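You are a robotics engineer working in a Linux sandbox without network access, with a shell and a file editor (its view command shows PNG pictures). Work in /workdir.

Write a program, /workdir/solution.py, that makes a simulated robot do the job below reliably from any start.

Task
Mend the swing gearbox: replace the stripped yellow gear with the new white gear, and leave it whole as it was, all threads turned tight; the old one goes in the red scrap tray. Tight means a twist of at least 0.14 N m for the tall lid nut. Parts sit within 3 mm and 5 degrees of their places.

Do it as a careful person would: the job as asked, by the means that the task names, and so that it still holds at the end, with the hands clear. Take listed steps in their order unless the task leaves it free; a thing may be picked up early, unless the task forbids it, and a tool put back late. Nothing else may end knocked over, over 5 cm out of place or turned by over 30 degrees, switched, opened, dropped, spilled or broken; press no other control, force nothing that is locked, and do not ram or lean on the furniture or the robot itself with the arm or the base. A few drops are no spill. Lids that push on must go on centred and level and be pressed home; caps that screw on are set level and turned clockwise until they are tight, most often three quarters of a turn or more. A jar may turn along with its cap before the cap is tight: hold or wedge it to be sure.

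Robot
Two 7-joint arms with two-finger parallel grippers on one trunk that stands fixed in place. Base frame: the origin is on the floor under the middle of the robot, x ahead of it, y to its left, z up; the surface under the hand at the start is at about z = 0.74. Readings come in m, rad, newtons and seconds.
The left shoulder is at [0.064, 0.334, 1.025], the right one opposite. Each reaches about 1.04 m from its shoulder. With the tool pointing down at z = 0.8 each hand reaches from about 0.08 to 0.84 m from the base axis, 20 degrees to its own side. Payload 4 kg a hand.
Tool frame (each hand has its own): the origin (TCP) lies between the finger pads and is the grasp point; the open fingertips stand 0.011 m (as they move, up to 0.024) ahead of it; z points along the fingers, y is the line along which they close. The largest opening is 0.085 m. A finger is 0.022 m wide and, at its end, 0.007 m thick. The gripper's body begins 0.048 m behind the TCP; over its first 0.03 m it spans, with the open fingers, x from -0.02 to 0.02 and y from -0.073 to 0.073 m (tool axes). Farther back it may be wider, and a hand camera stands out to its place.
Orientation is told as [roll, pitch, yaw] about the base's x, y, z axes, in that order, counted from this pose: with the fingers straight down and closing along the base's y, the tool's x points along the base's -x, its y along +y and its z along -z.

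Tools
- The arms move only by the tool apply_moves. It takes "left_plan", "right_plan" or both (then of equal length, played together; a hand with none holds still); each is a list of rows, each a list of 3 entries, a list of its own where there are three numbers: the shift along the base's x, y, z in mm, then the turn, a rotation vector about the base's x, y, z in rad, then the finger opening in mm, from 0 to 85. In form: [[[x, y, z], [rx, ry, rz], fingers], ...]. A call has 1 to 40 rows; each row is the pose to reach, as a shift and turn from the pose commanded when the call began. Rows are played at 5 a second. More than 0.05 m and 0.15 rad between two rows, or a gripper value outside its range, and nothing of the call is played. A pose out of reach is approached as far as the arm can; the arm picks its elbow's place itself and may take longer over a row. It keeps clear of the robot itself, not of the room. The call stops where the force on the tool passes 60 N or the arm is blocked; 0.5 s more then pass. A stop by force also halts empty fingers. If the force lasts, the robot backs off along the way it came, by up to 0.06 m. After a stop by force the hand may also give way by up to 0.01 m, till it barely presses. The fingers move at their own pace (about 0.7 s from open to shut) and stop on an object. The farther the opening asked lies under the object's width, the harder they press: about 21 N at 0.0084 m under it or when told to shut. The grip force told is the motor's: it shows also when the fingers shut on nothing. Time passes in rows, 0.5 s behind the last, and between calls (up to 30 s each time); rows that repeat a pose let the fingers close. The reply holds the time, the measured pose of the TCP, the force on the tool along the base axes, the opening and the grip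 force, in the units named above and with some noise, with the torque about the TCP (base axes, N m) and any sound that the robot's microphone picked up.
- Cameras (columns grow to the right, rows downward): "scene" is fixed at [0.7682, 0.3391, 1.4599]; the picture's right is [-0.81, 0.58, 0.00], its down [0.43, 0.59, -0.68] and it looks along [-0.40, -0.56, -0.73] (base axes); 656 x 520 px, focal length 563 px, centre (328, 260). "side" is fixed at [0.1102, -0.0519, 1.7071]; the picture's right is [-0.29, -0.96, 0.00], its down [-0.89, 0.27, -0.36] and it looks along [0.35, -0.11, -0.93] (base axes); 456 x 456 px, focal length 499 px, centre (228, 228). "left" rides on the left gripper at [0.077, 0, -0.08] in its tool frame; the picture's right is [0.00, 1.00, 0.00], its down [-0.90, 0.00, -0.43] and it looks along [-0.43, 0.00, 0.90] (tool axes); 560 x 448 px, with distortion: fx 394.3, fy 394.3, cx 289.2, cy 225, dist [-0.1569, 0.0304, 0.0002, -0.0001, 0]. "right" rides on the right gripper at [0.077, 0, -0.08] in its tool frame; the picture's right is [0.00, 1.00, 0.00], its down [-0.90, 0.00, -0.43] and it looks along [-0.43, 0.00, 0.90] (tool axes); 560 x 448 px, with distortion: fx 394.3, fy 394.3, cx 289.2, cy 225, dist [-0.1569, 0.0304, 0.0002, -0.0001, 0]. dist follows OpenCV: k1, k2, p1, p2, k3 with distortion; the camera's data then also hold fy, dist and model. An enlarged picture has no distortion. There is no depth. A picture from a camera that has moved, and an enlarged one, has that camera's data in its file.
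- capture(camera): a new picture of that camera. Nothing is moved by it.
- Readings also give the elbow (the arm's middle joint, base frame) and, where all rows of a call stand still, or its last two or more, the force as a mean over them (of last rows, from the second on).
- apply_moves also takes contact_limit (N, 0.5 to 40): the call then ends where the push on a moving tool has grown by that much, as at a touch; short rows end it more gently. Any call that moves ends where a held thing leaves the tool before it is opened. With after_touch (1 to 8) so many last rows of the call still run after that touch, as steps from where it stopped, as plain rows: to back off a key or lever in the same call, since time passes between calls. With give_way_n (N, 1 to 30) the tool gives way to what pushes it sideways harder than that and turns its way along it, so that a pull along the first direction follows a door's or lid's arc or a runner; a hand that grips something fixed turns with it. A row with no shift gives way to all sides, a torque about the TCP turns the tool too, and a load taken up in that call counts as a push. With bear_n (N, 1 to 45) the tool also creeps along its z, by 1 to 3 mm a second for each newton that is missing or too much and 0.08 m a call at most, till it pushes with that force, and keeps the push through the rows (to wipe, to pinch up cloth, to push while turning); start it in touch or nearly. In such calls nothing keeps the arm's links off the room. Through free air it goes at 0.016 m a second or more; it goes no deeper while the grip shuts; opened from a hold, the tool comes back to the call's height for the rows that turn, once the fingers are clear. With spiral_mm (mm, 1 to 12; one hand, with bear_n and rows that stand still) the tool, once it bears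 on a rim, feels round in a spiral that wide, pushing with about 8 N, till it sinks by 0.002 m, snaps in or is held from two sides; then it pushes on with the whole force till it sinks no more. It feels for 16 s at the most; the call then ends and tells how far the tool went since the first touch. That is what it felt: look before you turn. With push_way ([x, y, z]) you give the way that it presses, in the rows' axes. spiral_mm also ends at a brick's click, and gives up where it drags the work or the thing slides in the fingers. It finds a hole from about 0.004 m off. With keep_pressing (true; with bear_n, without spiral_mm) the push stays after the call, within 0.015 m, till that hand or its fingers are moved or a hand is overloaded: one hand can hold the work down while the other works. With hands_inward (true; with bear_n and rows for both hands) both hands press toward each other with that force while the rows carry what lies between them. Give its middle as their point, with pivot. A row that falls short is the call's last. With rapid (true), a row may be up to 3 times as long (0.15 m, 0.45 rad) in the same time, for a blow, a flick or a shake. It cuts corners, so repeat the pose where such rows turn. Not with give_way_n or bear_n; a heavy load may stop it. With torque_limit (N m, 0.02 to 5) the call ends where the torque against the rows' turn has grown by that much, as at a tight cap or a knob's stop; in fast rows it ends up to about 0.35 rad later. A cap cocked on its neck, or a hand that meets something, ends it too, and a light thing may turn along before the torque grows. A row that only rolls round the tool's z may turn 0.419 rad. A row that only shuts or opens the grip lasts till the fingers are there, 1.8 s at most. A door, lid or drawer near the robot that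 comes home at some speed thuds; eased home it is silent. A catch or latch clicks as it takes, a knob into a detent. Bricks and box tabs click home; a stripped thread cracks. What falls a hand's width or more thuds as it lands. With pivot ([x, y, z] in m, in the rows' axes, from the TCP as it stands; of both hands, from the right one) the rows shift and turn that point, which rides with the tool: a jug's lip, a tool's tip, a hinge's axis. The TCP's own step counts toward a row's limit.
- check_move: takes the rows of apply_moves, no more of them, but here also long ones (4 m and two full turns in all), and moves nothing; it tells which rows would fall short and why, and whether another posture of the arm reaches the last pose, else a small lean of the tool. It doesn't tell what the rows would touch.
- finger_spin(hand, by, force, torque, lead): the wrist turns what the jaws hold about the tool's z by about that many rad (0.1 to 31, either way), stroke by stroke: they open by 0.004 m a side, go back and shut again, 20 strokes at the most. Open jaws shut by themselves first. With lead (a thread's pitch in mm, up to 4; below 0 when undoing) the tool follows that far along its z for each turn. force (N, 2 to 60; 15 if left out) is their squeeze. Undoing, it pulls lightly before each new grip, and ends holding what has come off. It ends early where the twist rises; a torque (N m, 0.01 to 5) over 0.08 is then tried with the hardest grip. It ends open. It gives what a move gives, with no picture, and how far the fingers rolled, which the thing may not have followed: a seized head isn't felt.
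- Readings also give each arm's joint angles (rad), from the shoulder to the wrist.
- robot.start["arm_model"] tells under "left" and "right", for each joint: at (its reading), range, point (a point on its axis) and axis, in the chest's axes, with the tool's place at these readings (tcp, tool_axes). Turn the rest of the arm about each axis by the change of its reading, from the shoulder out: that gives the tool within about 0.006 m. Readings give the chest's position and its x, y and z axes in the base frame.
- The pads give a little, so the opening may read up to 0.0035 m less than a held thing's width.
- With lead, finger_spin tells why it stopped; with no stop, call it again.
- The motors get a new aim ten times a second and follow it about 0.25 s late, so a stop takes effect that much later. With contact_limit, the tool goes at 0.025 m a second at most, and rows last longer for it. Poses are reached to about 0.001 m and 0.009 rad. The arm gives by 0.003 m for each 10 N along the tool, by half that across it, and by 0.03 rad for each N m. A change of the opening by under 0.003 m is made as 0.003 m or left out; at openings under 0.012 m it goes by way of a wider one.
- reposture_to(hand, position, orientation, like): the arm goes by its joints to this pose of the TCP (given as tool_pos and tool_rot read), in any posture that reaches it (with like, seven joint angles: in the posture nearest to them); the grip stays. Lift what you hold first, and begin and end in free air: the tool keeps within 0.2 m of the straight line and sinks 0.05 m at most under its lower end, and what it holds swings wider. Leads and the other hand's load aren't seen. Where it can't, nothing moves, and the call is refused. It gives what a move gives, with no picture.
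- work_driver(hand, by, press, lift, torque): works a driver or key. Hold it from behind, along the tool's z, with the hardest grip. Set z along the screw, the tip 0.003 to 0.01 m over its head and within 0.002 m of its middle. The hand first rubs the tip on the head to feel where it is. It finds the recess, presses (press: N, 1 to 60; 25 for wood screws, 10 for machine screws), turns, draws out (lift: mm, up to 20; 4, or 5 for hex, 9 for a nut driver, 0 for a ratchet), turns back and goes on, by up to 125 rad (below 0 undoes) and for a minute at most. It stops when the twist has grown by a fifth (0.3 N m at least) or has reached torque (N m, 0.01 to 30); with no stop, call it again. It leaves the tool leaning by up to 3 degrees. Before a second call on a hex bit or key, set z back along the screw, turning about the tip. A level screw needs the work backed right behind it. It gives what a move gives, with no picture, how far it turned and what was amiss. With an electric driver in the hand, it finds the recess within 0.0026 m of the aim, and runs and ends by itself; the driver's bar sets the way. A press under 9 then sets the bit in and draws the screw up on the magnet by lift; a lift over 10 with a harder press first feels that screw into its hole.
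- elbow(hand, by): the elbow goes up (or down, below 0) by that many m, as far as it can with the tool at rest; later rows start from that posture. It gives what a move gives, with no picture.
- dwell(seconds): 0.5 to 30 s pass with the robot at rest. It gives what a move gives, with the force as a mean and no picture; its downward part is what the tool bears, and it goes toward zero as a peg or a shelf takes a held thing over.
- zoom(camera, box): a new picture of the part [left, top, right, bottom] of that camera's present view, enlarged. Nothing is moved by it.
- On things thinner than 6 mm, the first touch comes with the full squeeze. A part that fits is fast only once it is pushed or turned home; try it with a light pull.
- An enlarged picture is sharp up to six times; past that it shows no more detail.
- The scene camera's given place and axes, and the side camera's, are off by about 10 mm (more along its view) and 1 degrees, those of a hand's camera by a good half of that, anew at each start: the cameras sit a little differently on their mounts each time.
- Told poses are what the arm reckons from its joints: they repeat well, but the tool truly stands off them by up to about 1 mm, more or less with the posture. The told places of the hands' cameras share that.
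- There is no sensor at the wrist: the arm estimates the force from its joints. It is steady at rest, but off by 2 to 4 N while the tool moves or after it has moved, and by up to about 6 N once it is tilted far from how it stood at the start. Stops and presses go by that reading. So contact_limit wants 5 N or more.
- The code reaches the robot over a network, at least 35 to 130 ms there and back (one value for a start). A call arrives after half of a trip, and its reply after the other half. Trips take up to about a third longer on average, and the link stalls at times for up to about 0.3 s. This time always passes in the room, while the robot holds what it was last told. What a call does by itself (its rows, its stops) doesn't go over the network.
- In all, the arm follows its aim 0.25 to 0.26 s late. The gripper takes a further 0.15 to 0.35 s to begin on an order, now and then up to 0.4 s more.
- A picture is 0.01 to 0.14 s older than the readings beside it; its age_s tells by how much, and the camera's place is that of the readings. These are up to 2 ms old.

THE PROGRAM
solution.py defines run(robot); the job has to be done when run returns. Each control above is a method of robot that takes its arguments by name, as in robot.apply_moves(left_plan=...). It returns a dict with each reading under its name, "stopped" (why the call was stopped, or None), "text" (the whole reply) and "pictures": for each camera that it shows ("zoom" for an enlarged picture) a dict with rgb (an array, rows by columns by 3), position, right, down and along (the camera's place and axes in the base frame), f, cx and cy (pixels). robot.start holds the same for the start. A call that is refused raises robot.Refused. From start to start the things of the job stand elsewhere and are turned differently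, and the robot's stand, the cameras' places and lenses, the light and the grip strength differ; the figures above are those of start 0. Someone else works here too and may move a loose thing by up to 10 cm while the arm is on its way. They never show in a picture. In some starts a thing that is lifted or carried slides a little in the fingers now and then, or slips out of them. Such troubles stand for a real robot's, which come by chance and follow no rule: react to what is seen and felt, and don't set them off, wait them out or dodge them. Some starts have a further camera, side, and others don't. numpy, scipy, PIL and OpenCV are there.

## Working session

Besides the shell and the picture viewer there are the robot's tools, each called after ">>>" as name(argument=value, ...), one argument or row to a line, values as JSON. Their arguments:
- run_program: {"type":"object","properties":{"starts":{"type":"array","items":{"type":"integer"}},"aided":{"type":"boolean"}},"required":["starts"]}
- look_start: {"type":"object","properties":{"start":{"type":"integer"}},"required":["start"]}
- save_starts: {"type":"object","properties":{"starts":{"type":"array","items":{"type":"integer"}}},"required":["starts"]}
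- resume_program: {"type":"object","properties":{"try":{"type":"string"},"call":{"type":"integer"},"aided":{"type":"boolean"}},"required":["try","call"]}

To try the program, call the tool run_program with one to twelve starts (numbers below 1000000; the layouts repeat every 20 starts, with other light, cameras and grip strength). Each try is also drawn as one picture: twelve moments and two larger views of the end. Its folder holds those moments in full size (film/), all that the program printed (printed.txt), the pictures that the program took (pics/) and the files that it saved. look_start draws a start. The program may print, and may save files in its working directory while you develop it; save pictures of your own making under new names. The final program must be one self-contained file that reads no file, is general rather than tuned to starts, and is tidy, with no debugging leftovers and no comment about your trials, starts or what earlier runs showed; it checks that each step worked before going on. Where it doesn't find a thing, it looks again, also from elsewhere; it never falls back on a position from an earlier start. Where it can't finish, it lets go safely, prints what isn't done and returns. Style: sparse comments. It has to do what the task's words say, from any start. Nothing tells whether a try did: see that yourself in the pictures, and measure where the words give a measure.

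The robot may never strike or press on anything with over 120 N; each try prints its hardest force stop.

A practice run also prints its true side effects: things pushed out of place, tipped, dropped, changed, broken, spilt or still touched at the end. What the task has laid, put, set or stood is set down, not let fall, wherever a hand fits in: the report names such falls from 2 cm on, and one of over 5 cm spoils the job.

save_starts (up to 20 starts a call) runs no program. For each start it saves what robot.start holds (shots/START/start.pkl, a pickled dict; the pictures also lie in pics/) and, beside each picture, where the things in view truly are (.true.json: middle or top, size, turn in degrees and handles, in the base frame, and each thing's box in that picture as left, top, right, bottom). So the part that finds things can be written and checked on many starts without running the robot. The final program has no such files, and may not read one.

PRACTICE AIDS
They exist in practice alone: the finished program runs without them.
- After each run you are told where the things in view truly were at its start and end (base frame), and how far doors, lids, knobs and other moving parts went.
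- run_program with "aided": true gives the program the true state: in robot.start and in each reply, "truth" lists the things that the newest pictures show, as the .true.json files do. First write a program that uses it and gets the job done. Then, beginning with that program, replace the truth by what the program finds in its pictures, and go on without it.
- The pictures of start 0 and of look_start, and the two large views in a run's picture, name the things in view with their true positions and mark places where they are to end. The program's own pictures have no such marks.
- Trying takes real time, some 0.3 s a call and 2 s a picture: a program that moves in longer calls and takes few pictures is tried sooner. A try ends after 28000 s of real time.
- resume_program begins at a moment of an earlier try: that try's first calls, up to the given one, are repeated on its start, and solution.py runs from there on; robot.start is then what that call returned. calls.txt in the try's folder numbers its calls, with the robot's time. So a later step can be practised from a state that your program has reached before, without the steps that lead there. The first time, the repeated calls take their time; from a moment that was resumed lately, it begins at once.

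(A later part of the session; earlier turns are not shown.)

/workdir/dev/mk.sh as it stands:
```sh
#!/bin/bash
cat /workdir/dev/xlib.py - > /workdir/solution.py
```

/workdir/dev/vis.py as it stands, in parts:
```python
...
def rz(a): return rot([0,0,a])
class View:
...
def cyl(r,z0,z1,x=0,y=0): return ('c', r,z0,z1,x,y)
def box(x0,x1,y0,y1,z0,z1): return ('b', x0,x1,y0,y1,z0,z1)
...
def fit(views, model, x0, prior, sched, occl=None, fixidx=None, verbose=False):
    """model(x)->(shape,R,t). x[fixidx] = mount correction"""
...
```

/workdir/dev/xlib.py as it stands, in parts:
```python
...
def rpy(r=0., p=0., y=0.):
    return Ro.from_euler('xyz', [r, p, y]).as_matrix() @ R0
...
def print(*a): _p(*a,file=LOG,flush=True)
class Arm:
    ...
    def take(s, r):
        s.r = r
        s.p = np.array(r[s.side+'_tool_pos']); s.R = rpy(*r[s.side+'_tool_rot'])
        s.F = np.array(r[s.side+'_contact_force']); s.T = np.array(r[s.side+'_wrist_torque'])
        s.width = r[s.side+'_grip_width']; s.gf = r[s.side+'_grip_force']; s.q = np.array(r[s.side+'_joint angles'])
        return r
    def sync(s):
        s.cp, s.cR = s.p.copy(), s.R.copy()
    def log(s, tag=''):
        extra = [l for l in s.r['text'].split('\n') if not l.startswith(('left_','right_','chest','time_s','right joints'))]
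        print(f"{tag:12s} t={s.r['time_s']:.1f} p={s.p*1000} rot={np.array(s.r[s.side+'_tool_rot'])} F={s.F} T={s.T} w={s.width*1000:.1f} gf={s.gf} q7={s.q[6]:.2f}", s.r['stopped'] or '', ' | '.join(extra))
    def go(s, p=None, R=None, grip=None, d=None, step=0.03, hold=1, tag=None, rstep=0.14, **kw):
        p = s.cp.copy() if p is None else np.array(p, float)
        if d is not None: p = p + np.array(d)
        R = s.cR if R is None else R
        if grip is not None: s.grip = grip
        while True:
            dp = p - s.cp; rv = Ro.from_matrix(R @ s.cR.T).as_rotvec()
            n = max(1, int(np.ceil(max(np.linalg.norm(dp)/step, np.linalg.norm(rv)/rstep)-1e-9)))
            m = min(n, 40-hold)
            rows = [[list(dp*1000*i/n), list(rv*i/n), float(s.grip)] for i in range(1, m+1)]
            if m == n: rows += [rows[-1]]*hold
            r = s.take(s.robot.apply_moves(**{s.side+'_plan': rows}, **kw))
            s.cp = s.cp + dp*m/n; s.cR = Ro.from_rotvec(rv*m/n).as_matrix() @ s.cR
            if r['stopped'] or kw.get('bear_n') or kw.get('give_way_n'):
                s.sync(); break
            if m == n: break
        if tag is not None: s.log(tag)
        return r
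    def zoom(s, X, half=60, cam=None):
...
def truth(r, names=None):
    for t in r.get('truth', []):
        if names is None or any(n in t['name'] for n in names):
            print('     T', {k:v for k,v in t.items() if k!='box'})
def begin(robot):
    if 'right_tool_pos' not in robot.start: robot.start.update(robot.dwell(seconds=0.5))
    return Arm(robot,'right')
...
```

```bash
cd /workdir; R=$(ls -d runs/* | tail -1); echo $R; cat $R/log.txt; tail -2 $R/calls.txt; python3 - <<E
import pickle,numpy as np
from PIL import Image
D=pickle.load(open('$R/cal.pkl','rb'))
ims=[d['pic']['rgb'][:444] for d in D]
Image.fromarray(np.vstack([np.hstack(ims[:4]),np.hstack(ims[4:8])])).resize((2000,793)).save('/tmp/m.png')
E
```

```text
runs/012_start0
over peg     t=319.3 p=[417.2  -6.6 820.1] rot=[-0.005  0.002 -1.571] F=[ 0.1  0.1 -2.9] T=[-0.02  0.01 -0.01] w=19.9 gf=20.8 q7=0.56  
on peg       t=321.1 p=[417.   -6.2 807.3] rot=[-0.005  0.002 -1.571] F=[ 0.2  0.2 -2.1] T=[ 0.1  -0.02  0.05] w=19.9 gf=20.7 q7=0.55  
     T {'name': 'gearbox lid', 'centre': [0.39, -0.157, 0.816], 'size': [0.112, 0.046, 0.037], 'yaw': -90.0, 'tilt': 0, 'foot_top_z': [0.798, 0.835]}
     T {'name': 'tall lid nut', 'centre': [0.417, 0.077, 0.772], 'size': [0.02, 0.02, 0.04], 'yaw': -100.0, 'tilt': 0, 'foot_top_z': [0.752, 0.792]}
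     T {'name': 'tall lid nut', 'centre': [0.417, -0.008, 0.772], 'size': [0.02, 0.02, 0.04], 'yaw': 91.0, 'tilt': 0, 'foot_top_z': [0.752, 0.792]}
at lid       t=328.9 p=[ 390.6 -156.6  831.8] rot=[-0.005  0.002 -1.571] F=[-1.4  1.3 -0.3] T=[-0.11 -0.18  0.03] w=61.6 gf=0.1 q7=0.79  
grip         t=330.7 p=[ 390.6 -156.6  831.9] rot=[-0.005  0.002 -1.571] F=[-1.6  1.6 -0.3] T=[-0.12 -0.2   0.  ] w=45.9 gf=19.7 q7=0.79  
lift         t=331.8 p=[ 390.5 -156.9  836.9] rot=[-0.005  0.002 -1.571] F=[-2.6  1.1 -1.1] T=[-0.09 -0.43 -0.09] w=45.9 gf=20.2 q7=0.80  
lift         t=332.8 p=[ 390.4 -156.2  842.5] rot=[-0.005  0.002 -1.571] F=[-2.2  0.5 -1. ] T=[-0.05 -0.33 -0.11] w=45.9 gf=20.3 q7=0.80  
lift         t=333.9 p=[ 390.1 -156.4  847.4] rot=[-0.005  0.002 -1.571] F=[-2.2  0.2 -1.9] T=[-0.03 -0.39 -0.22] w=45.9 gf=19.9 q7=0.81  
lift         t=335.8 p=[ 389.8 -156.4  892.7] rot=[-0.005  0.002 -1.571] F=[ 0.3  0.5 -3.1] T=[ 0.04  0.   -0.24] w=45.9 gf=20.4 q7=0.86  
     T {'name': 'new white gear', 'centre': [0.273, -0.125, 0.75], 'size': [0.031, 0.031, 0.02], 'yaw': -86.0, 'tilt': 0, 'foot_top_z': [0.74, 0.76]}
     T {'name': 'gearbox lid', 'centre': [0.39, -0.157, 0.877], 'size': [0.112, 0.046, 0.037], 'yaw': -90.0, 'tilt': 0, 'foot_top_z': [0.859, 0.896]}
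     T {'name': 'tall lid nut', 'centre': [0.417, 0.077, 0.772], 'size': [0.02, 0.02, 0.04], 'yaw': -100.0, 'tilt': 0, 'foot_top_z': [0.752, 0.792]}
     T {'name': 'tall lid nut', 'centre': [0.417, -0.008, 0.772], 'size': [0.02, 0.02, 0.04], 'yaw': 91.0, 'tilt': 0, 'foot_top_z': [0.752, 0.792]}
     T {'name': 'stripped yellow gear', 'centre': [0.39, -0.15, 0.802], 'size': [0.031, 0.031, 0.02], 'yaw': -90.0, 'tilt': 0, 'foot_top_z': [0.792, 0.812]}
     T {'name': 'gearbox parts board', 'centre': [0.355, 0.035, 0.75], 'size': [0.13, 0.19, 0.021], 'yaw': -90.0, 'tilt': 0, 'foot_top_z': [0.74, 0.761]}
     T {'name': 'gearbox leaflet', 'centre': [0.683, -0.016, 0.873], 'size': [0.42, 0.193, 0.265], 'yaw': -89.0, 'tilt': 0, 'foot_top_z': [0.74, 1.005]}
set          t=341.5 p=[345.5  35.5 786. ] rot=[-0.005  0.002 -1.571] F=[ 0.4 -0.8 -1. ] T=[ 0.13 -0.05  0.01] w=45.9 gf=20.8 q7=0.34 stopped in row 5 (right hand): the force on the tool changed by as much as was asked; the commanded pose now lies on the row's line, as far along as the tool got stopped in row 5 (right hand): the force on the tool changed by as much as was asked; the commanded pose now lies on the row's line, as far along as the tool got
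     T {'name': 'gearbox lid', 'centre': [0.345, 0.034, 0.77], 'size': [0.112, 0.046, 0.037], 'yaw': -90.0, 'tilt': 0, 'foot_top_z': [0.752, 0.789]}
     T {'name': 'tall lid nut', 'centre': [0.417, 0.077, 0.772], 'size': [0.02, 0.02, 0.04], 'yaw': -100.0, 'tilt': 0, 'foot_top_z': [0.752, 0.792]}
     T {'name': 'tall lid nut', 'centre': [0.417, -0.008, 0.772], 'size': [0.02, 0.02, 0.04], 'yaw': 91.0, 'tilt': 0, 'foot_top_z': [0.752, 0.792]}
     T {'name': 'black crank gear', 'centre': [0.39, -0.177, 0.8], 'size': [0.021, 0.021, 0.016], 'yaw': -90.0, 'tilt': 0, 'foot_top_z': [0.792, 0.808]}
     T {'name': 'new white gear', 'centre': [0.273, -0.125, 0.75], 'size': [0.031, 0.031, 0.02], 'yaw': -86.0, 'tilt': 0, 'foot_top_z': [0.74, 0.76]}
     T {'name': 'clutch spring', 'centre': [0.39, -0.15, 0.818], 'size': [0.014, 0.014, 0.012], 'yaw': -90.0, 'tilt': 0, 'foot_top_z': [0.812, 0.824]}
     T {'name': 'gearbox lid', 'centre': [0.345, 0.034, 0.77], 'size': [0.112, 0.046, 0.037], 'yaw': -90.0, 'tilt': 0, 'foot_top_z': [0.752, 0.789]}
     T {'name': 'tall lid nut', 'centre': [0.417, 0.077, 0.772], 'size': [0.02, 0.02, 0.04], 'yaw': -100.0, 'tilt': 0, 'foot_top_z': [0.752, 0.792]}
     T {'name': 'tall lid nut', 'centre': [0.417, -0.008, 0.772], 'size': [0.02, 0.02, 0.04], 'yaw': 91.0, 'tilt': 0, 'foot_top_z': [0.752, 0.792]}
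     T {'name': 'blue swing knob', 'centre': [0.417, 0.035, 0.764], 'size': [0.02, 0.02, 0.025], 'yaw': -108.0, 'tilt': 0, 'foot_top_z': [0.752, 0.777]}
     T {'name': 'stripped yellow gear', 'centre': [0.39, -0.15, 0.802], 'size': [0.031, 0.031, 0.02], 'yaw': -90.0, 'tilt': 0, 'foot_top_z': [0.792, 0.812]}
     T {'name': 'scrap', 'top': [0.413, -0.335, 0.744], 'size': [0.094, 0.124], 'yaw': -109.0}
     T {'name': 'table fan motor', 'centre': [0.439, -0.147, 0.795], 'size': [0.15, 0.17, 0.111], 'yaw': -90.0, 'tilt': 0, 'foot_top_z': [0.74, 0.851]}
     T {'name': 'red scrap tray', 'centre': [0.413, -0.335, 0.754], 'size': [0.1, 0.13, 0.028], 'yaw': -109.0, 'tilt': 0, 'foot_top_z': [0.74, 0.768]}
     T {'name': 'gearbox parts board', 'centre': [0.355, 0.035, 0.75], 'size': [0.13, 0.19, 0.021], 'yaw': -90.0, 'tilt': 0, 'foot_top_z': [0.74, 0.761]}
     T {'name': 'gearbox leaflet', 'centre': [0.683, -0.016, 0.873], 'size': [0.42, 0.193, 0.265], 'yaw': -89.0, 'tilt': 0, 'foot_top_z': [0.74, 1.005]}
     T {'name': 'red work shorts', 'centre': [0.437, 0.395, 0.767], 'corners': [[0.59, 0.327, 0.742], [0.439, 0.546, 0.761], [0.281, 0.376, 0.754], [0.542, 0.234, 0.746]], 'top_z': 0.826, 'own_corners': [[0.48, 0.357, 0.741], [0.475, 0.484, 0.741], [0.477, 0.425, 0.753], [0.526, 0.395, 0.741]], 'lies_open': 0.24, 'neck': [0.461, 0.536, 0.774]}
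118 356.2 s apply_moves
119 356.4 s zoom
```

View /tmp/m.png

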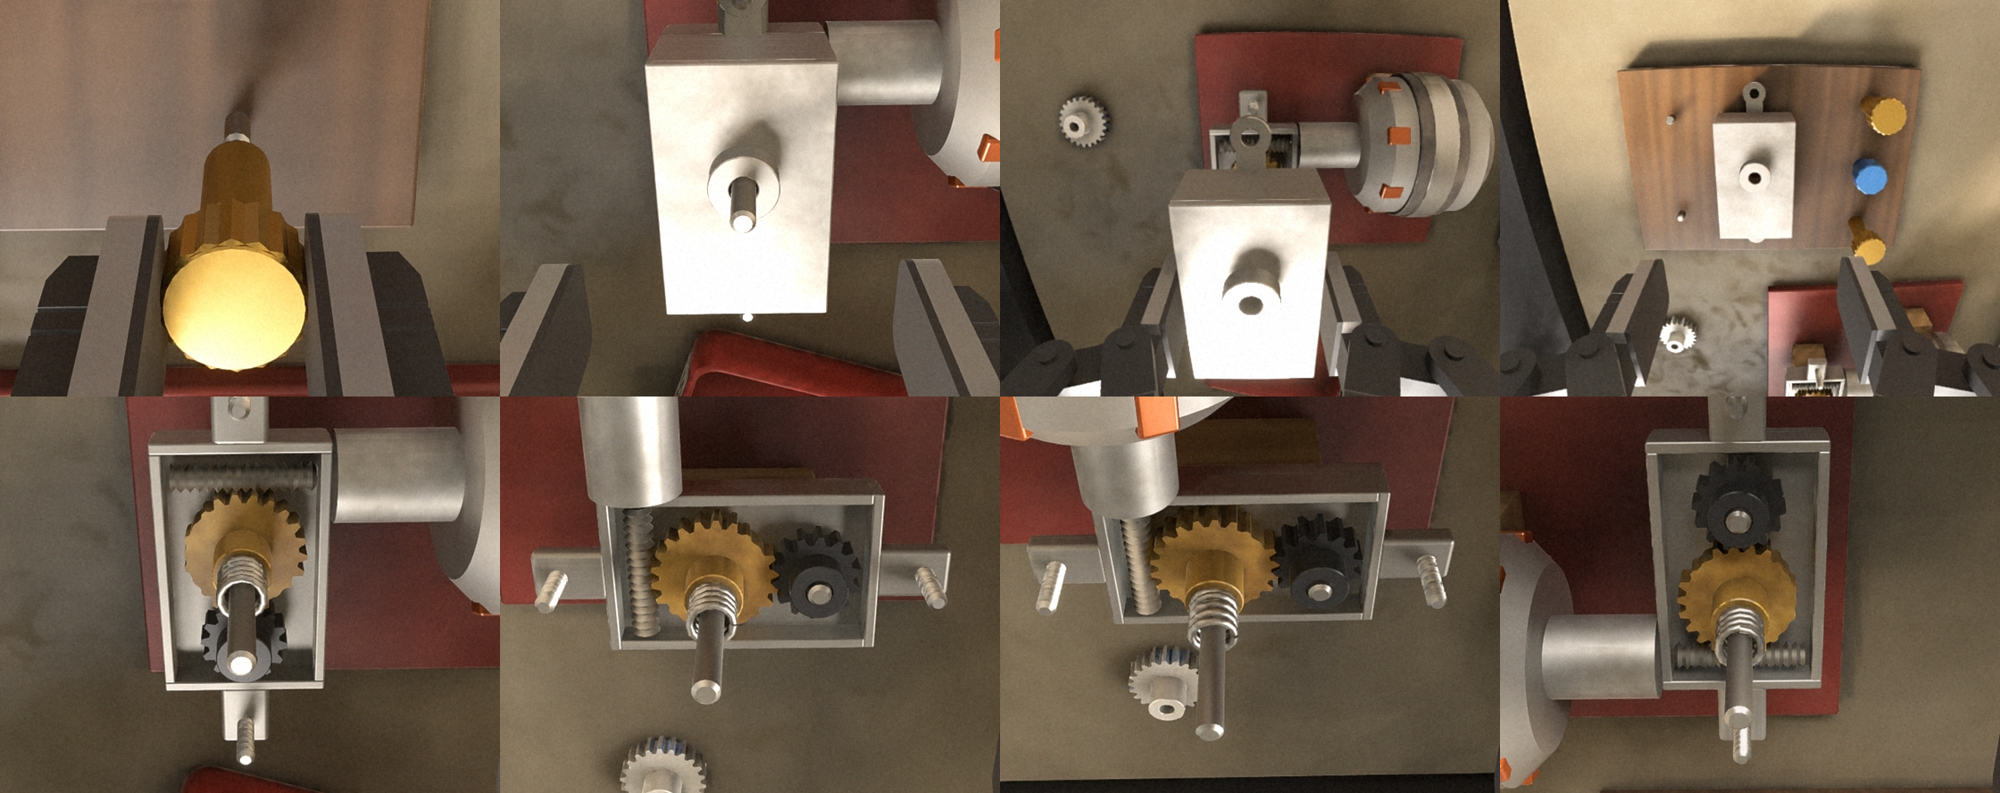

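```bash
cd /workdir; python3 - <<'E'
s=open('dev/xlib.py').read()
s=s.replace("""s.r['stopped'] or '', ' | '.join(extra))""","""' | '.join(e[:60] for e in extra))""")
s=s.replace("""print('     T', {k:v for k,v in t.items() if k!='box'})""","""print('     T', t['name'], t.get('centre'), 'yaw', t.get('yaw'), 'tilt', t.get('tilt'))""")
open('dev/xlib.py','w').write(s)
E
dev/mk.sh <<'E'
def run(robot):
    a=begin(robot)
    data=[]
    def shot(X=None,half=100):
        r=robot.capture(camera='right') if X is None else a.zoom(X,half)
        data.append(dict(p=a.p,R=a.R,q=a.q,pic=list(r['pictures'].values())[0],w=a.width)); return r
    S=np.array([0.39,-0.15,0.0])
    a.go(S+[0,0,0.89],rpy(0,0,np.pi/2),grip=26); a.go(S+[0,0,0.838],step=0.01,tag='at spring'); a.go(grip=9,tag='grip'); shot(S+[0,0,0.815])
    a.go(S+[0,0,0.89],step=0.01,tag='lift'); truth(shot(a.p-[0,0,0.025]),['spring'])
    P=np.array([0.293,0.069,0.752])
    a.go([P[0],P[1],0.89]); a.go(P+[0,0,0.04]); a.go(P+[0,0,0.027],step=0.004,tag='set'); a.go(grip=26); a.go(P+[0,0,0.06]); truth(shot(P+[0,0,0.005]),['spring']);a.go([P[0],P[1],0.89])
    a.go(S+[0,0,0.89]); a.go(S+[0,0,0.827],step=0.01,tag='at gear'); a.go(grip=5,tag='grip')
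    a.go(S+[0,0,0.895],step=0.01,tag='lift'); truth(shot(a.p-[0,0,0.025]),['yellow'])
    T=np.array([0.413,-0.335,0.744])
    a.go([T[0],T[1],0.895]); a.go(T+[0,0,0.045]); a.go(T+[0,0,0.03],step=0.003,contact_limit=6,tag='set'); a.go(grip=30); a.go([T[0],T[1],0.895]); truth(shot(),['yellow'])
    a.go(S+[0,0,0.895]); shot(S+[0,0,0.81],130)
    G=np.array([0.2733,-0.1252,0.74])
    a.go([G[0],G[1],0.895]); a.go(G+[0,0,0.06],grip=30); shot(G+[0,0,0.01]); a.go(G+[0,0,0.035],step=0.01); a.go(grip=5,tag='grip')
    a.go([G[0],G[1],0.895]); a.go(S+[0,0,0.892],hold=2,tag='over'); truth(shot(a.p-[0,0,0.03]),['white'])
    for off in ([0,0],[0.8,0],[-0.8,0],[0,0.8],[0,-0.8],[1.5,0],[0,1.5],[2.2,0]):
        o=np.array(off+[0])/1000
        a.go(S+o+[0,0,0.890],hold=2); p=a.p
        a.go(S+o+[0,0,0.875],step=0.003,contact_limit=6); print(off,(p-S)*1000); a.log('try')
        a.go(S+o+[0,0,0.890],step=0.005)
    a.go(S+[0,0,0.890],hold=2)
    a.go(S+[0,0,0.84],step=0.005,contact_limit=6,tag='slide')
    a.go(S+[0,0,0.823],step=0.002,contact_limit=6,tag='mesh'); truth(shot(S+[0,0,0.8],100),['gear'])
    pickle.dump(data,open('cal.pkl','wb'))
E
cat > dev/show.py <<'E'
import pickle,numpy as np,sys,glob
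from PIL import Image
R=sorted(glob.glob('/workdir/runs/*'))[-1]
D=pickle.load(open(R+'/cal.pkl','rb'))
ims=[d['pic']['rgb'][:444] for d in D]
while len(ims)%4: ims.append(ims[0]*0)
M=np.vstack([np.hstack(ims[i:i+4]) for i in range(0,len(ims),4)])
Image.fromarray(M).resize((1600,M.shape[0]*1600//M.shape[1])).save('/tmp/m.png')
E
```

```text
(no output)
```

>>> resume_program(
  try="runs/012_start0",
  call=118,
  aided=true,
)

```text
start 0: the program ran to its end; ended at 441 s after 62 calls; force stops 0; side effects: gb gear is still touched; picture: runs/013_start0/film.png
truly, at the start (base frame, m): new white gear middle [0.273, -0.125, 0.75], turned -86.0 degrees; gearbox lid middle [0.39, -0.157, 0.816], turned -90.0 degrees; tall lid nut middle [0.39, -0.108, 0.822], turned -90.0 degrees; tall lid nut middle [0.39, -0.206, 0.822], turned -90.0 degrees; blue swing knob middle [0.39, -0.15, 0.851], turned -90.0 degrees; scrap top [0.413, -0.335, 0.744], turned -109.0 degrees; red scrap tray middle [0.413, -0.335, 0.754], turned -109.0 degrees; table fan motor middle [0.439, -0.147, 0.795], turned -90.0 degrees; gearbox parts board middle [0.355, 0.035, 0.75], turned -90.0 degrees; gearbox leaflet middle [0.683, -0.016, 0.873], turned -89.0 degrees
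truly, at the end (base frame, m): black crank gear middle [0.39, -0.177, 0.8], turned -90.0 degrees; new white gear middle [0.39, -0.15, 0.844], turned -86.0 degrees; clutch spring middle [0.293, 0.069, 0.758], turned -90.0 degrees; gearbox lid middle [0.345, 0.034, 0.77], turned -90.0 degrees; tall lid nut middle [0.417, 0.076, 0.772], turned -100.0 degrees; tall lid nut middle [0.417, -0.008, 0.772], turned 92.0 degrees; blue swing knob middle [0.417, 0.035, 0.764], turned -108.0 degrees; stripped yellow gear middle [0.413, -0.335, 0.754], turned -83.0 degrees; scrap top [0.413, -0.335, 0.744], turned -109.0 degrees; table fan motor middle [0.439, -0.147, 0.795], turned -90.0 degrees; red scrap tray middle [0.413, -0.335, 0.754], turned -109.0 degrees; gearbox parts board middle [0.355, 0.035, 0.75], turned -90.0 degrees; gearbox leaflet middle [0.683, -0.016, 0.873], turned -89.0 degrees; red work shorts middle [0.437, 0.395, 0.767], its own corners (two of the hem, then the upper outer ends) [[0.48, 0.357, 0.741], [0.475, 0.484, 0.741], [0.477, 0.425, 0.753], [0.526, 0.395, 0.741]], the middle of its top edge [0.461, 0.536, 0.774], 24% lying open
```

```bash
cd /workdir; R=$(ls -d runs/* | tail -1); echo $R; cat $R/log.txt; tail -2 $R/calls.txt; python3 dev/show.py
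```

```text
runs/013_start0
at spring    t=359.7 p=[ 390.1 -150.2  836.8] rot=[0.    0.004 1.571] F=[-0.5 -0.3 -1.3] T=[ 0.06 -0.07  0.03] w=26.0 gf=0.2 q7=-1.84 
grip         t=361.1 p=[ 390.1 -150.2  836.8] rot=[0.    0.004 1.571] F=[-0.5 -0.3 -1.3] T=[ 0.07 -0.06  0.04] w=14.0 gf=10.9 q7=-1.84 
lift         t=363.3 p=[ 390.  -150.1  889.3] rot=[0.    0.004 1.571] F=[ 0.7  0.4 -0.6] T=[-0.07  0.09 -0.2 ] w=14.0 gf=10.9 q7=-1.90 
     T clutch spring [0.39, -0.15, 0.871] yaw -90.0 tilt 0
set          t=369.1 p=[293.   69.1 778.5] rot=[ 0.002 -0.006  1.571] F=[-2.2 -0.2  0. ] T=[ 0.08 -0.44  0.16] w=14.0 gf=10.2 q7=-2.38 
     T clutch spring [0.293, 0.069, 0.758] yaw -90.0 tilt 0
at gear      t=378.1 p=[ 389.7 -150.2  826.1] rot=[-0.005  0.002  1.571] F=[ 0.4 -0.8  0.2] T=[ 0.19 -0.03  0.03] w=26.3 gf=0.2 q7=-1.81 
grip         t=379.5 p=[ 389.8 -150.2  826.3] rot=[-0.005  0.     1.571] F=[ 0.5 -0.9  0.4] T=[ 0.19 -0.07  0.01] w=14.8 gf=18.5 q7=-1.81 
lift         t=381.7 p=[ 390.5 -150.   894.7] rot=[0.004 0.002 1.571] F=[-0.1  0.4 -1.2] T=[-0.07 -0.15 -0.11] w=14.8 gf=18.9 q7=-1.88 
     T stripped yellow gear [0.39, -0.15, 0.87] yaw -83.0 tilt 1
set          t=387.4 p=[ 413.2 -334.7  778.1] rot=[-0.002 -0.002  1.573] F=[ 0.5  1.  -0.5] T=[-0.08  0.06 -0.02] w=14.8 gf=18.8 q7=-1.16 stopped in row 5 (right hand): the force on the tool changed
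     T stripped yellow gear [0.413, -0.335, 0.754] yaw -83.0 tilt 0
grip         t=399.4 p=[ 273.3 -125.7  775.4] rot=[-0.002 -0.003  1.573] F=[-2.5 -1.1  0.7] T=[ 0.24 -0.43 -0.05] w=14.8 gf=20.6 q7=-2.00 
over         t=402.9 p=[ 390.4 -150.5  892.2] rot=[-0.002 -0.003  1.573] F=[ 0.7  2.  -2. ] T=[-0.35  0.09 -0.16] w=14.8 gf=20.6 q7=-1.86 
     T new white gear [0.39, -0.149, 0.867] yaw -86.0 tilt 0
[0, 0] [ -0.1  -0.5 890. ]
try          t=406.4 p=[ 389.8 -151.   875.2] rot=[-0.002 -0.002  1.573] F=[ 1.5 -0.4 -2.5] T=[-0.03  0.05  0.07] w=14.8 gf=20.9 q7=-1.84 
[0.8, 0] [  0.1  -0.5 890.1]
try          t=410.9 p=[ 390.5 -150.9  874.9] rot=[0.    0.    1.573] F=[-1.2 -0.5 -0.6] T=[-0.3   0.02  0.03] w=14.8 gf=21.0 q7=-1.84 
[-0.8, 0] [ -0.2  -0.5 890.3]
try          t=415.1 p=[ 389.6 -150.8  884.9] rot=[-0.002 -0.003  1.573] F=[0.4 0.9 0.1] T=[-0.02 -0.01 -0.15] w=14.8 gf=20.8 q7=-1.85 stopped in row 4 (right hand): the force on the tool changed
[0, 0.8] [ -0.2   1.2 889.1]
try          t=418.8 p=[ 389.5 -148.4  886.2] rot=[-0.002 -0.003  1.573] F=[-1.4  0.4  1.2] T=[-0.12 -0.26 -0.06] w=14.8 gf=20.6 q7=-1.86 stopped in row 3 (right hand): the force on the tool changed
[0, -0.8] [  0.1  -1.3 889.8]
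try          t=422.9 p=[ 390.2 -150.9  875. ] rot=[-0.002 -0.003  1.573] F=[ 0.3  0.7 -1. ] T=[-0.11 -0.11  0.01] w=14.8 gf=20.2 q7=-1.84 
[1.5, 0] [  0.8  -0.4 890.1]
try          t=427.1 p=[ 390.5 -150.8  884.7] rot=[-0.002 -0.003  1.573] F=[-0.2  0.6  0.6] T=[-0.09 -0.11 -0.22] w=14.8 gf=21.0 q7=-1.85 stopped in row 4 (right hand): the force on the tool changed
[0, 1.5] [  1.    1.7 890. ]
try          t=430.8 p=[ 391.1 -147.8  886.1] rot=[-0.002 -0.003  1.573] F=[-0.5 -0.1  0.3] T=[ 0.13 -0.06  0.01] w=14.8 gf=21.2 q7=-1.86 stopped in row 3 (right hand): the force on the tool changed
[2.2, 0] [  2.   -0.2 889.5]
try          t=434.4 p=[ 392.  -150.1  885.8] rot=[-0.002 -0.003  1.573] F=[ 0.2 -0.3 -0.3] T=[ 0.09  0.04 -0.05] w=14.8 gf=20.5 q7=-1.85 stopped in row 3 (right hand): the force on the tool changed
slide        t=438.0 p=[ 389.9 -150.1  884.8] rot=[-0.002 -0.003  1.573] F=[-0.3  2.1 -0.9] T=[-0.34 -0.15 -0.1 ] w=14.8 gf=20.2 q7=-1.85 stopped in row 3 (right hand): the force on the tool changed
mesh         t=440.5 p=[ 390.3 -150.8  869.3] rot=[-0.002 -0.003  1.573] F=[-1.5  1.  -0.8] T=[-0.15 -0.3   0.1 ] w=14.8 gf=21.0 q7=-1.83 stopped in row 9 (right hand): the force on the tool changed
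     T black crank gear [0.39, -0.177, 0.8] yaw -90.0 tilt 0
     T new white gear [0.39, -0.15, 0.844] yaw -86.0 tilt 3
     T gearbox lid [0.345, 0.034, 0.77] yaw -90.0 tilt 0
     T stripped yellow gear [0.413, -0.335, 0.754] yaw -83.0 tilt 0
     T gearbox parts board [0.355, 0.035, 0.75] yaw -90.0 tilt 0
     T gearbox leaflet [0.683, -0.016, 0.873] yaw -89.0 tilt 0
179 440.5 s apply_moves
180 440.7 s zoom
```

View /tmp/m.png

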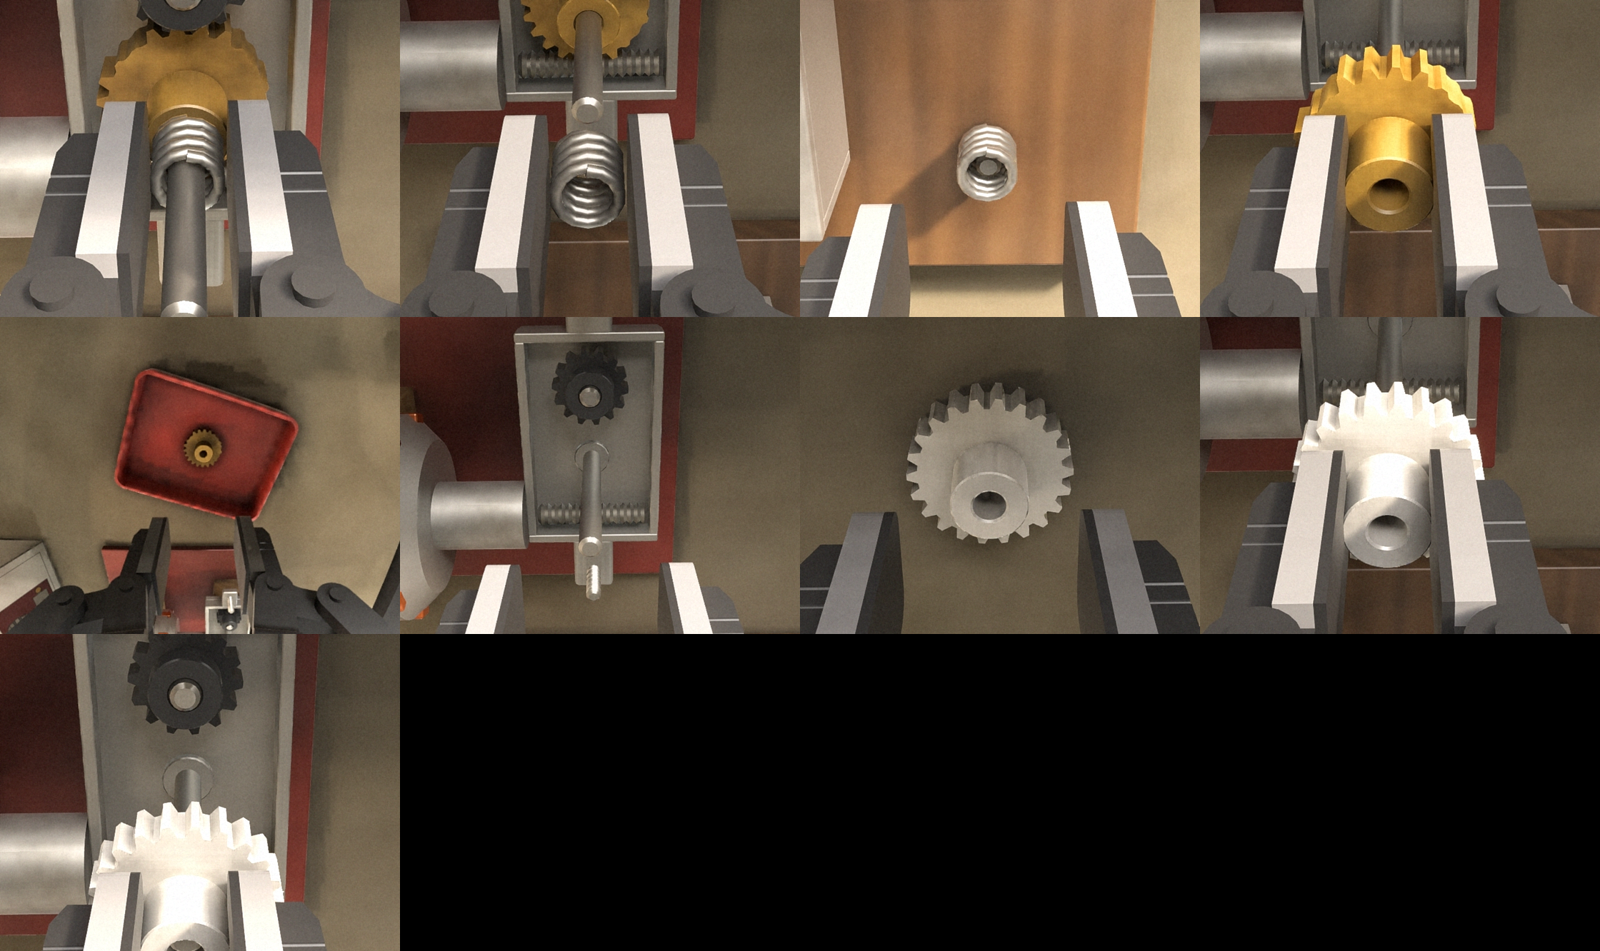

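```bash
cd /workdir; dev/mk.sh <<'E'
def run(robot):
    robot.reposture_to(hand='left', position=[0.25, 0.55, 1.1], orientation=[0,0,0])
    a = Arm(robot, 'right')
    a.take(robot.reposture_to(hand='right', position=[0.39,-0.15,0.95], orientation=[0,0,np.pi/2], like=[0.5,0.3,0,1.8,0,1.0,-2.0])); a.sync()
    data=[]
    S=np.array([0.39,-0.15,0.895])
    def shot(tag):
        r=robot.zoom(camera='right',box=[170,130,410,322])
        data.append(dict(tag=tag,p=a.p,R=a.R,cp=a.cp,cR=a.cR,q=a.q,pic=r['pictures']['zoom'],F=a.F))
    a.go(S,rpy(0,0,np.pi/2),hold=2); shot('0')
    for d in ([.4,0,0],[-.4,0,0],[0,.4,0],[0,-.4,0]):
        for i in range(4): a.go(d=np.array(d)/1000,hold=0); shot('step')
    rng=np.random.default_rng(0)
    for i in range(6):
        d=rng.uniform(-1,1,3)*[1,1,0]+(S-a.cp)*1000
        rows=[[list(d+np.array([1,1,1])*m),list(np.array([1,1,1.])*m*0.005),85.] for m in (2.5,2.5,-1.8,-1.8,1.2,1.2,-0.7,-0.7,0.3,0,0)]
        a.take(robot.apply_moves(right_plan=rows)); a.cp=a.cp+d/1000; shot('dither')
    for i in range(5):
        d=rng.uniform(-1,1,3)*[1,1,0]+(S-a.cp)*1000
        rows=[[list(d+np.array([0,0,1])*m),[0,0,0],85.] for m in (6,6,4,2,0)]
        a.take(robot.apply_moves(right_plan=rows)); a.cp=a.cp+d/1000; shot('hop')
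    for i in range(4):
        a.go(d=[0,0,-0.003],hold=0,step=0.0015); shot('down')
    a.go(hold=10); shot('hold')
    pickle.dump(data,open('cal.pkl','wb'))
E
```

```text
(no output)
```

>>> run_program(
  starts=[0],
  aided=true,
)

```text
start 0: the program ran to its end; ended at 73 s after 68 calls; force stops 0; side effects: none; picture: runs/014_start0/film.png
truly, at the start (base frame, m): new white gear middle [0.273, -0.125, 0.75], turned -86.0 degrees; gearbox lid middle [0.39, -0.157, 0.816], turned -90.0 degrees; tall lid nut middle [0.39, -0.108, 0.822], turned -90.0 degrees; tall lid nut middle [0.39, -0.206, 0.822], turned -90.0 degrees; blue swing knob middle [0.39, -0.15, 0.851], turned -90.0 degrees; scrap top [0.413, -0.335, 0.744], turned -109.0 degrees; red scrap tray middle [0.413, -0.335, 0.754], turned -109.0 degrees; table fan motor middle [0.439, -0.147, 0.795], turned -90.0 degrees; gearbox parts board middle [0.355, 0.035, 0.75], turned -90.0 degrees; gearbox leaflet middle [0.683, -0.016, 0.873], turned -89.0 degrees
truly, at the end (base frame, m): new white gear middle [0.273, -0.125, 0.75], turned -86.0 degrees; gearbox lid middle [0.39, -0.157, 0.816], turned -90.0 degrees; tall lid nut middle [0.39, -0.108, 0.822], turned -90.0 degrees; tall lid nut middle [0.39, -0.206, 0.822], turned -90.0 degrees; blue swing knob middle [0.39, -0.15, 0.851], turned -90.0 degrees; scrap top [0.413, -0.335, 0.744], turned -109.0 degrees; table fan motor middle [0.439, -0.147, 0.795], turned -90.0 degrees; red scrap tray middle [0.413, -0.335, 0.754], turned -109.0 degrees; gearbox parts board middle [0.355, 0.035, 0.75], turned -90.0 degrees; gearbox leaflet middle [0.683, -0.016, 0.873], turned -89.0 degrees; red work shorts middle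 [0.437, 0.395, 0.767], its own corners (two of the hem, then the upper outer ends) [[0.48, 0.357, 0.741], [0.475, 0.484, 0.741], [0.477, 0.425, 0.753], [0.526, 0.395, 0.741]], the middle of its top edge [0.461, 0.536, 0.774], 24% lying open
```

```bash
cd /workdir; cat > dev/t3.py <<'E'
import pickle,sys,glob; sys.path.insert(0,'/workdir/dev')
from vis import *
np.set_printoptions(precision=2,suppress=True,linewidth=200,floatmode='fixed',sign=' ')
D=pickle.load(open('/workdir/runs/014_start0/cal.pkl','rb'))
FIX=np.array([1.7268,0.3673,-2.5292,-0.0059,-0.0052,-0.0081])
shape=[box(-23,23,-43.5,30,50,88.2),cyl(9.55,112,124),cyl(8.5,88.2,95)]
print('cmd | told-cmd | rot err mrad | cam-derived TCP - told | knob seen (told camera) | knob seen (told tool)')
for d in D:
    v=View(d['pic'],FIX)
    def model(x): return shape,rz(x[2]),np.array([x[0],x[1],740.2])
    x,sd=fit([v],model,[390,-150,0],[2,2,.01],[8,6,4,3,3,2,2])
    Mn=np.array([[0,1,0],[-0.903,0,-0.4296],[-0.4296,0,0.903]])
    Rt=v.M0.T@Mn; tcp=v.C0-Rt@[77,0,-80.5]
    dd=tcp-d['p']*1000
    print(d['tag'][:4].ljust(4),d['cp']*1000-[390,-150,895],(d['p']-d['cp'])*1000,Ro.from_matrix(d['R']@d['cR'].T).as_rotvec().round(4)*1000,dd,x[:2]-[390,-150])
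E
python3 dev/t3.py
```

```text
cmd | told-cmd | rot err mrad | cam-derived TCP - told | knob seen (told camera) | knob seen (told tool)
0    [ 0.00  0.00  0.00] [ 0.10 -0.70 -0.10] [ 4.00  4.00  1.20] [-0.35  0.47  0.06] [-0.02  0.27]
step [ 0.40  0.00  0.00] [-0.20 -0.60  0.10] [ 4.00  4.00  1.20] [-0.32  0.39  0.07] [ 0.00  0.27]
step [ 0.80  0.00  0.00] [-0.70 -0.60  0.00] [ 4.00  4.00  1.20] [-0.34  0.38  0.07] [-0.03  0.25]
step [ 1.20  0.00  0.00] [-0.40 -1.40  0.20] [ 4.00  4.00  1.20] [ 0.10  0.57  0.06] [ 0.04  0.40]
step [ 1.60  0.00  0.00] [-0.10 -0.30  0.20] [ 4.00  4.00  1.20] [-0.55  0.29  0.17] [-0.06  0.44]
step [ 1.20  0.00  0.00] [ 0.30 -0.40  0.20] [ 4.00  4.00  1.20] [-0.53  0.39  0.18] [-0.03  0.47]
step [ 0.80  0.00  0.00] [-0.00 -1.30  0.20] [ 4.00  4.00  1.20] [-0.25  0.49  0.17] [-0.07  0.52]
step [ 0.40  0.00  0.00] [-0.40 -0.30  0.10] [ 4.00  4.00  1.20] [-0.47  0.16  0.55] [-0.17  0.62]
step [ 0.00  0.00  0.00] [ 0.10 -0.40  0.20] [ 4.00  4.00  1.20] [-0.46  0.17  0.46] [-0.17  0.57]
step [ 0.00  0.40  0.00] [ 0.10 -0.80  0.20] [ 4.00  4.00  1.20] [-0.46  0.17  0.46] [-0.15  0.57]
step [ 0.00  0.80  0.00] [ 0.10 -1.20  0.20] [ 4.00  4.00  1.20] [-0.46  0.17  0.46] [-0.12  0.59]
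step [ 0.00  1.20  0.00] [-0.40 -0.20  0.20] [ 4.00  4.00  1.20] [ 0.07  0.05  0.04] [ 0.04  0.26]
step [ 0.00  1.60  0.00] [-0.40 -0.70  0.20] [ 4.00  4.00  1.20] [ 0.08  0.15  0.14] [ 0.01  0.32]
step [ 0.00  1.20  0.00] [-0.40 -0.30  0.20] [ 4.00  4.00  1.20] [ 0.09  0.15  0.14] [ 0.03  0.30]
step [ 0.00  0.80  0.00] [-0.40  0.10  0.20] [ 4.00  4.00  1.20] [ 0.08  0.15  0.14] [ 0.01  0.30]
step [ 0.00  0.40  0.00] [-0.10 -1.20  0.00] [ 4.00  4.00  1.20] [-0.21  0.29  0.57] [-0.09  0.33]
step [ 0.00  0.00  0.00] [-0.10 -0.60  0.10] [ 4.00  4.00  1.20] [-0.22  0.18  0.47] [-0.11  0.34]
dith [ 0.27 -0.46  0.00] [-0.27 -0.74  0.00] [ 2.00  2.00 -1.80] [ 0.09  0.42  0.41] [ 0.05  0.42]
dith [-0.97  0.63  0.00] [-0.23 -0.93  0.20] [ 2.00 -1.00 -2.80] [-0.46  0.42  0.12] [-0.11  0.44]
dith [ 0.21  0.46  0.00] [-0.11 -0.06  0.50] [ 2.00 -2.00 -1.80] [-0.21  0.34 -0.07] [ 0.01  0.48]
dith [ 0.87  0.63  0.00] [ 0.33 -0.83 -0.10] [ 2.00 -2.00 -1.80] [-0.28  0.32  0.31] [-0.01  0.59]
dith [ 0.71 -0.93  0.00] [-0.11 -0.97  0.20] [ 3.00 -2.00 -1.80] [-0.36  0.28  0.37] [-0.11  0.34]
dith [-0.65  0.73  0.00] [ 0.25 -0.73  0.70] [ 3.00 -2.00 -1.80] [-0.27  0.21 -0.20] [-0.04  0.31]
hop  [-0.40 -0.15  0.00] [ 0.10 -0.65 -0.40] [ 3.00 -2.00 -1.80] [-0.31  0.50  0.28] [ 0.03  0.52]
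hop  [-0.75  0.34  0.00] [ 0.35 -0.64  0.30] [ 3.00 -2.00 -1.80] [-0.38  0.40  0.28] [-0.11  0.45]
hop  [ 0.23 -0.23  0.00] [ 0.17 -0.77  0.10] [ 3.00 -2.00 -1.80] [-0.41  0.33  0.32] [-0.04  0.41]
hop  [ 0.96  0.37  0.00] [-0.16 -0.77  0.30] [ 3.00 -2.00 -1.80] [-0.08  0.70  0.18] [-0.02  0.58]
hop  [ 0.38 -0.22  0.00] [ 0.02 -0.78  0.40] [ 3.00 -2.00 -1.80] [-0.40  0.20  0.29] [-0.05  0.24]
down [ 0.38 -0.22 -3.00] [-0.18 -0.68  0.30] [ 3.00 -2.00 -1.80] [ 0.11  0.19  0.37] [ 0.03  0.38]
down [ 0.38 -0.22 -6.00] [ 0.12 -0.78 -0.30] [ 3.00 -2.00 -1.80] [-0.33  0.58  0.27] [ 0.02  0.57]
down [ 0.38 -0.22 -9.00] [ 0.32 -0.68 -0.20] [ 3.00 -2.00 -1.80] [-0.39  0.11  0.30] [ 0.00  0.16]
down [  0.38  -0.22 -12.00] [-0.38 -0.88  0.00] [ 3.00 -2.00 -1.80] [-0.21  0.53  0.51] [-0.02  0.49]
hold [  0.38  -0.22 -12.00] [-0.28 -0.88  0.10] [ 3.00 -2.00 -1.80] [-0.30  0.53  0.52] [-0.04  0.50]
```

```bash
cd /workdir; python3 - <<'E'
import pickle,numpy as np
np.set_printoptions(suppress=True,linewidth=200)
D=pickle.load(open('/workdir/runs/014_start0/cal.pkl','rb'))
for d in D[:24]: print(d['tag'][:4],np.round((d['q']-D[0]['q'])*1000).astype(int), d['F'], np.round((d['pic']['position']-D[0]['pic']['position'])*1000,1), np.round((d['pic']['along']-D[0]['pic']['along'])*1000,1), np.round((d['p']-D[0]['p'])*1000,1))
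E
```

```text
0 [0 0 0 0 0 0 0] [-0.2  0.9 -1.9] [0. 0. 0.] [0. 0. 0.] [0. 0. 0.]
step [ 1 -2  0  0  0  0  0] [-0.3  0.9 -1.9] [0.1 0.  0.2] [0.3 0.2 0. ] [0.1 0.1 0.2]
step [ 1 -2  0  0  0  0  0] [-0.3  0.9 -1.9] [0.  0.  0.1] [0.1 0.1 0. ] [0.  0.1 0.1]
step [-2  0  1  0  0  0  3] [-0.2  1.4 -2. ] [ 1.1 -0.6  0.3] [0.3 0.  0. ] [ 0.7 -0.7  0.3]
step [ 0  2  1 -4  0  2  2] [ 0.1  1.7 -1.9] [1.2 0.2 0.4] [-0.1  0.1  0.1] [1.4 0.4 0.3]
step [ 0  2  1 -4  0  2  2] [ 0.1  1.7 -1.9] [1.2 0.2 0.4] [0.1 0.2 0.1] [1.4 0.3 0.3]
step [-2  0  1  0  0  0  3] [ 0.2  1.2 -2. ] [ 0.8 -0.6  0.4] [0.  0.2 0. ] [ 0.7 -0.6  0.3]
step [ 1 -2  0  2  0  0  0] [ 0.2  1.  -2. ] [-0.2  0.1  0.7] [-0.2 -0.1  0. ] [-0.1  0.4  0.2]
step [ 1 -2  0  2  0  0  0] [ 0.2  1.  -1.9] [-0.1  0.   0.7] [-0.2  0.   0. ] [0.  0.3 0.3]
step [ 1 -2  0  2  0  0  0] [ 0.2  1.  -2. ] [-0.1  0.   0.7] [-0.2  0.   0. ] [0.  0.3 0.3]
step [ 1 -2  0  2  0  0  0] [ 0.2  1.  -2. ] [-0.1  0.   0.7] [-0.2  0.   0. ] [0.  0.3 0.3]
step [ 5  0  0  0  2  0 -4] [ 0.6  0.9 -1.8] [-0.1  1.3  0.3] [ 0.1 -0.2 -0.1] [-0.5  1.7  0.3]
step [ 5  0  0  0  0  0 -4] [ 0.5  0.9 -1.8] [-0.1  1.3  0.4] [ 0.2 -0.2 -0.1] [-0.5  1.6  0.3]
step [ 5  0  0  0  0  0 -4] [ 0.5  0.9 -1.7] [-0.1  1.3  0.4] [ 0.3 -0.2 -0.1] [-0.5  1.6  0.3]
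step [ 5  0  0  0  0  0 -4] [ 0.5  0.9 -1.8] [-0.1  1.3  0.4] [ 0.2 -0.2 -0.1] [-0.5  1.6  0.3]
step [ 1 -2  1  2  0  0  0] [ 0.5  1.  -1.3] [-0.1 -0.3  0.6] [0.3 0.2 0. ] [-0.2 -0.1  0.1]
step [ 1 -2  1  2  0  0  0] [ 0.4  1.  -1.2] [-0.1 -0.2  0.6] [0.2 0.1 0. ] [-0.2  0.1  0.2]
dith [ 3 -2  3  2  0 -1 -2] [-1.7  1.  -1.8] [ 0.  -0.5  0.5] [ 2.5 -0.6 -0.3] [-0.1 -0.5  0.1]
dith [ 10  -5   7   7   4  -5 -10] [-1.   1.6 -1.1] [-2.2  0.5  0.5] [ 6.6 -1.7 -0.8] [-1.3  0.4  0.3]
dith [10 -2  7  2  2 -3 -7] [-1.7  0.6 -1.5] [-0.4  1.1  0.6] [ 4.6 -1.5 -0.7] [0.  1.1 0.6]
dith [ 8 -2  8  2  0 -3 -4] [-1.7  0.  -1.1] [0.6 0.4 0.3] [ 4.9 -0.6 -0.3] [1.1 0.5 0. ]
dith [ 7 -3 10  5 -2 -5  2] [-1.9  1.5  0.1] [-0.1 -1.4  0.6] [5.2 0.1 0. ] [ 0.5 -1.2  0.3]
dith [12 -5 10  5 -2 -5 -4] [-0.5 -0.7 -2. ] [-1.1  0.4  0.5] [5.9 0.4 0.2] [-0.5  0.7  0.8]
hop [10 -3 12  7 -3 -7  0] [-1.4  0.1  0.7] [-1.  -0.1 -0.1] [5.6 0.3 0.1] [-0.4 -0.1 -0.3]
```

```bash
cd /workdir; awk '$2>392 && $2<401' runs/013_start0/calls.txt; python3 - <<'E'
s=open('dev/xlib.py').read()
s=s.replace("""            s.cp = s.cp + dp*m/n; s.cR""","""            c0 = s.cp
            s.cp = s.cp + dp*m/n; s.cR""")
s=s.replace("""            if r['stopped'] or kw.get('bear_n') or kw.get('give_way_n'):
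                s.sync(); break""","""            if kw.get('bear_n') or kw.get('give_way_n'):
                s.sync(); break
            if r['stopped']:
                s.cp = c0 + dp*np.clip((s.p-c0)@dp/(dp@dp+1e-12),0,1); break""")
s=s.replace("e[:60]","e[:150]")
open('dev/xlib.py','w').write(s)
E
dev/mk.sh <<'E'
def run(robot):
    a=begin(robot)
    data=[]
    def shot(X=None,half=100):
        r=robot.capture(camera='right') if X is None else a.zoom(X,half)
        data.append(dict(p=a.p,R=a.R,q=a.q,pic=list(r['pictures'].values())[0],w=a.width)); return r
    S=np.array([0.39,-0.15,0.0])
    G=np.array([0.2733,-0.1256,0.74])
    R=rpy(0,0,np.pi/2)
    a.go(G+[0,0,0.040],R,grip=19,step=0.01); a.go(G+[0,0,0.028],step=0.002,contact_limit=5,tag='touch disc'); a.go(grip=0,tag='grip'); shot(a.p-[0,0,0.022],80)
    a.go([G[0],G[1],0.895]); a.go(S+[0.001,0.001,0.889],hold=2,tag='over'); truth(shot(a.p-[0,0,0.022],80),['white'])
    a.go(S+[0.001,0.001,0.876],step=0.002,contact_limit=5,tag='touch')
    a.go(bear_n=8,spiral_mm=3,hold=3,tag='spiral'); print(a.r['text'].split('\n')[-3:]); truth(shot(a.p-[0,0,0.022],80),['white'])
    a.go([a.cp[0],a.cp[1],0.820],step=0.004,contact_limit=8,tag='slide'); truth(shot(S+[0,0,0.8],100),['white','black'])
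    a.go(grip=26); a.go(S+[0,0,0.885],step=0.01); truth(shot(S+[0,0,0.8],80),['white','black'])
    P=np.array([0.293,0.069,0.752])
    a.go([P[0],P[1],0.89]); a.go(P+[0,0,0.04]); a.go(P+[0,0,0.026],step=0.005); a.go(grip=9); a.go([P[0],P[1],0.89]); a.go(S+[0,0,0.885],hold=2)
    a.go(S+[0,0,0.835],step=0.004,contact_limit=5,tag='spring'); a.go(grip=26); a.go(S+[0,0,0.89],step=0.01); truth(shot(S+[0,0,0.81],100),['spring'])
    B=np.array([0.345,0.0345,0.752])
    a.go([B[0],B[1],0.89],grip=62); truth(shot(B+[0,0,0.03],150),['lid']); a.go(B+[0,0,0.034],step=0.015); a.go(grip=30); a.go([B[0],B[1],0.895]); L=np.array([0.39,-0.157,0.828])
    a.go(L+[0,0,0.067],hold=2); shot()
    a.go(L+[0,0,0.0],step=0.003,contact_limit=6,tag='lid'); truth(shot(),['gearbox lid'])
    if a.p[2]>0.836:
        a.go(bear_n=8,spiral_mm=3,hold=3,tag='spiral'); truth(shot(),['gearbox lid'])
        a.go([a.cp[0],a.cp[1],0.828],step=0.003,contact_limit=8,tag='slide'); truth(shot(),['gearbox lid'])
    pickle.dump(data,open('cal.pkl','wb'))
E
```

```text
143 393.0 s apply_moves
144 393.1 s zoom
145 394.8 s apply_moves
146 396.4 s apply_moves
147 396.5 s zoom
148 398.0 s apply_moves
149 399.4 s apply_moves
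```

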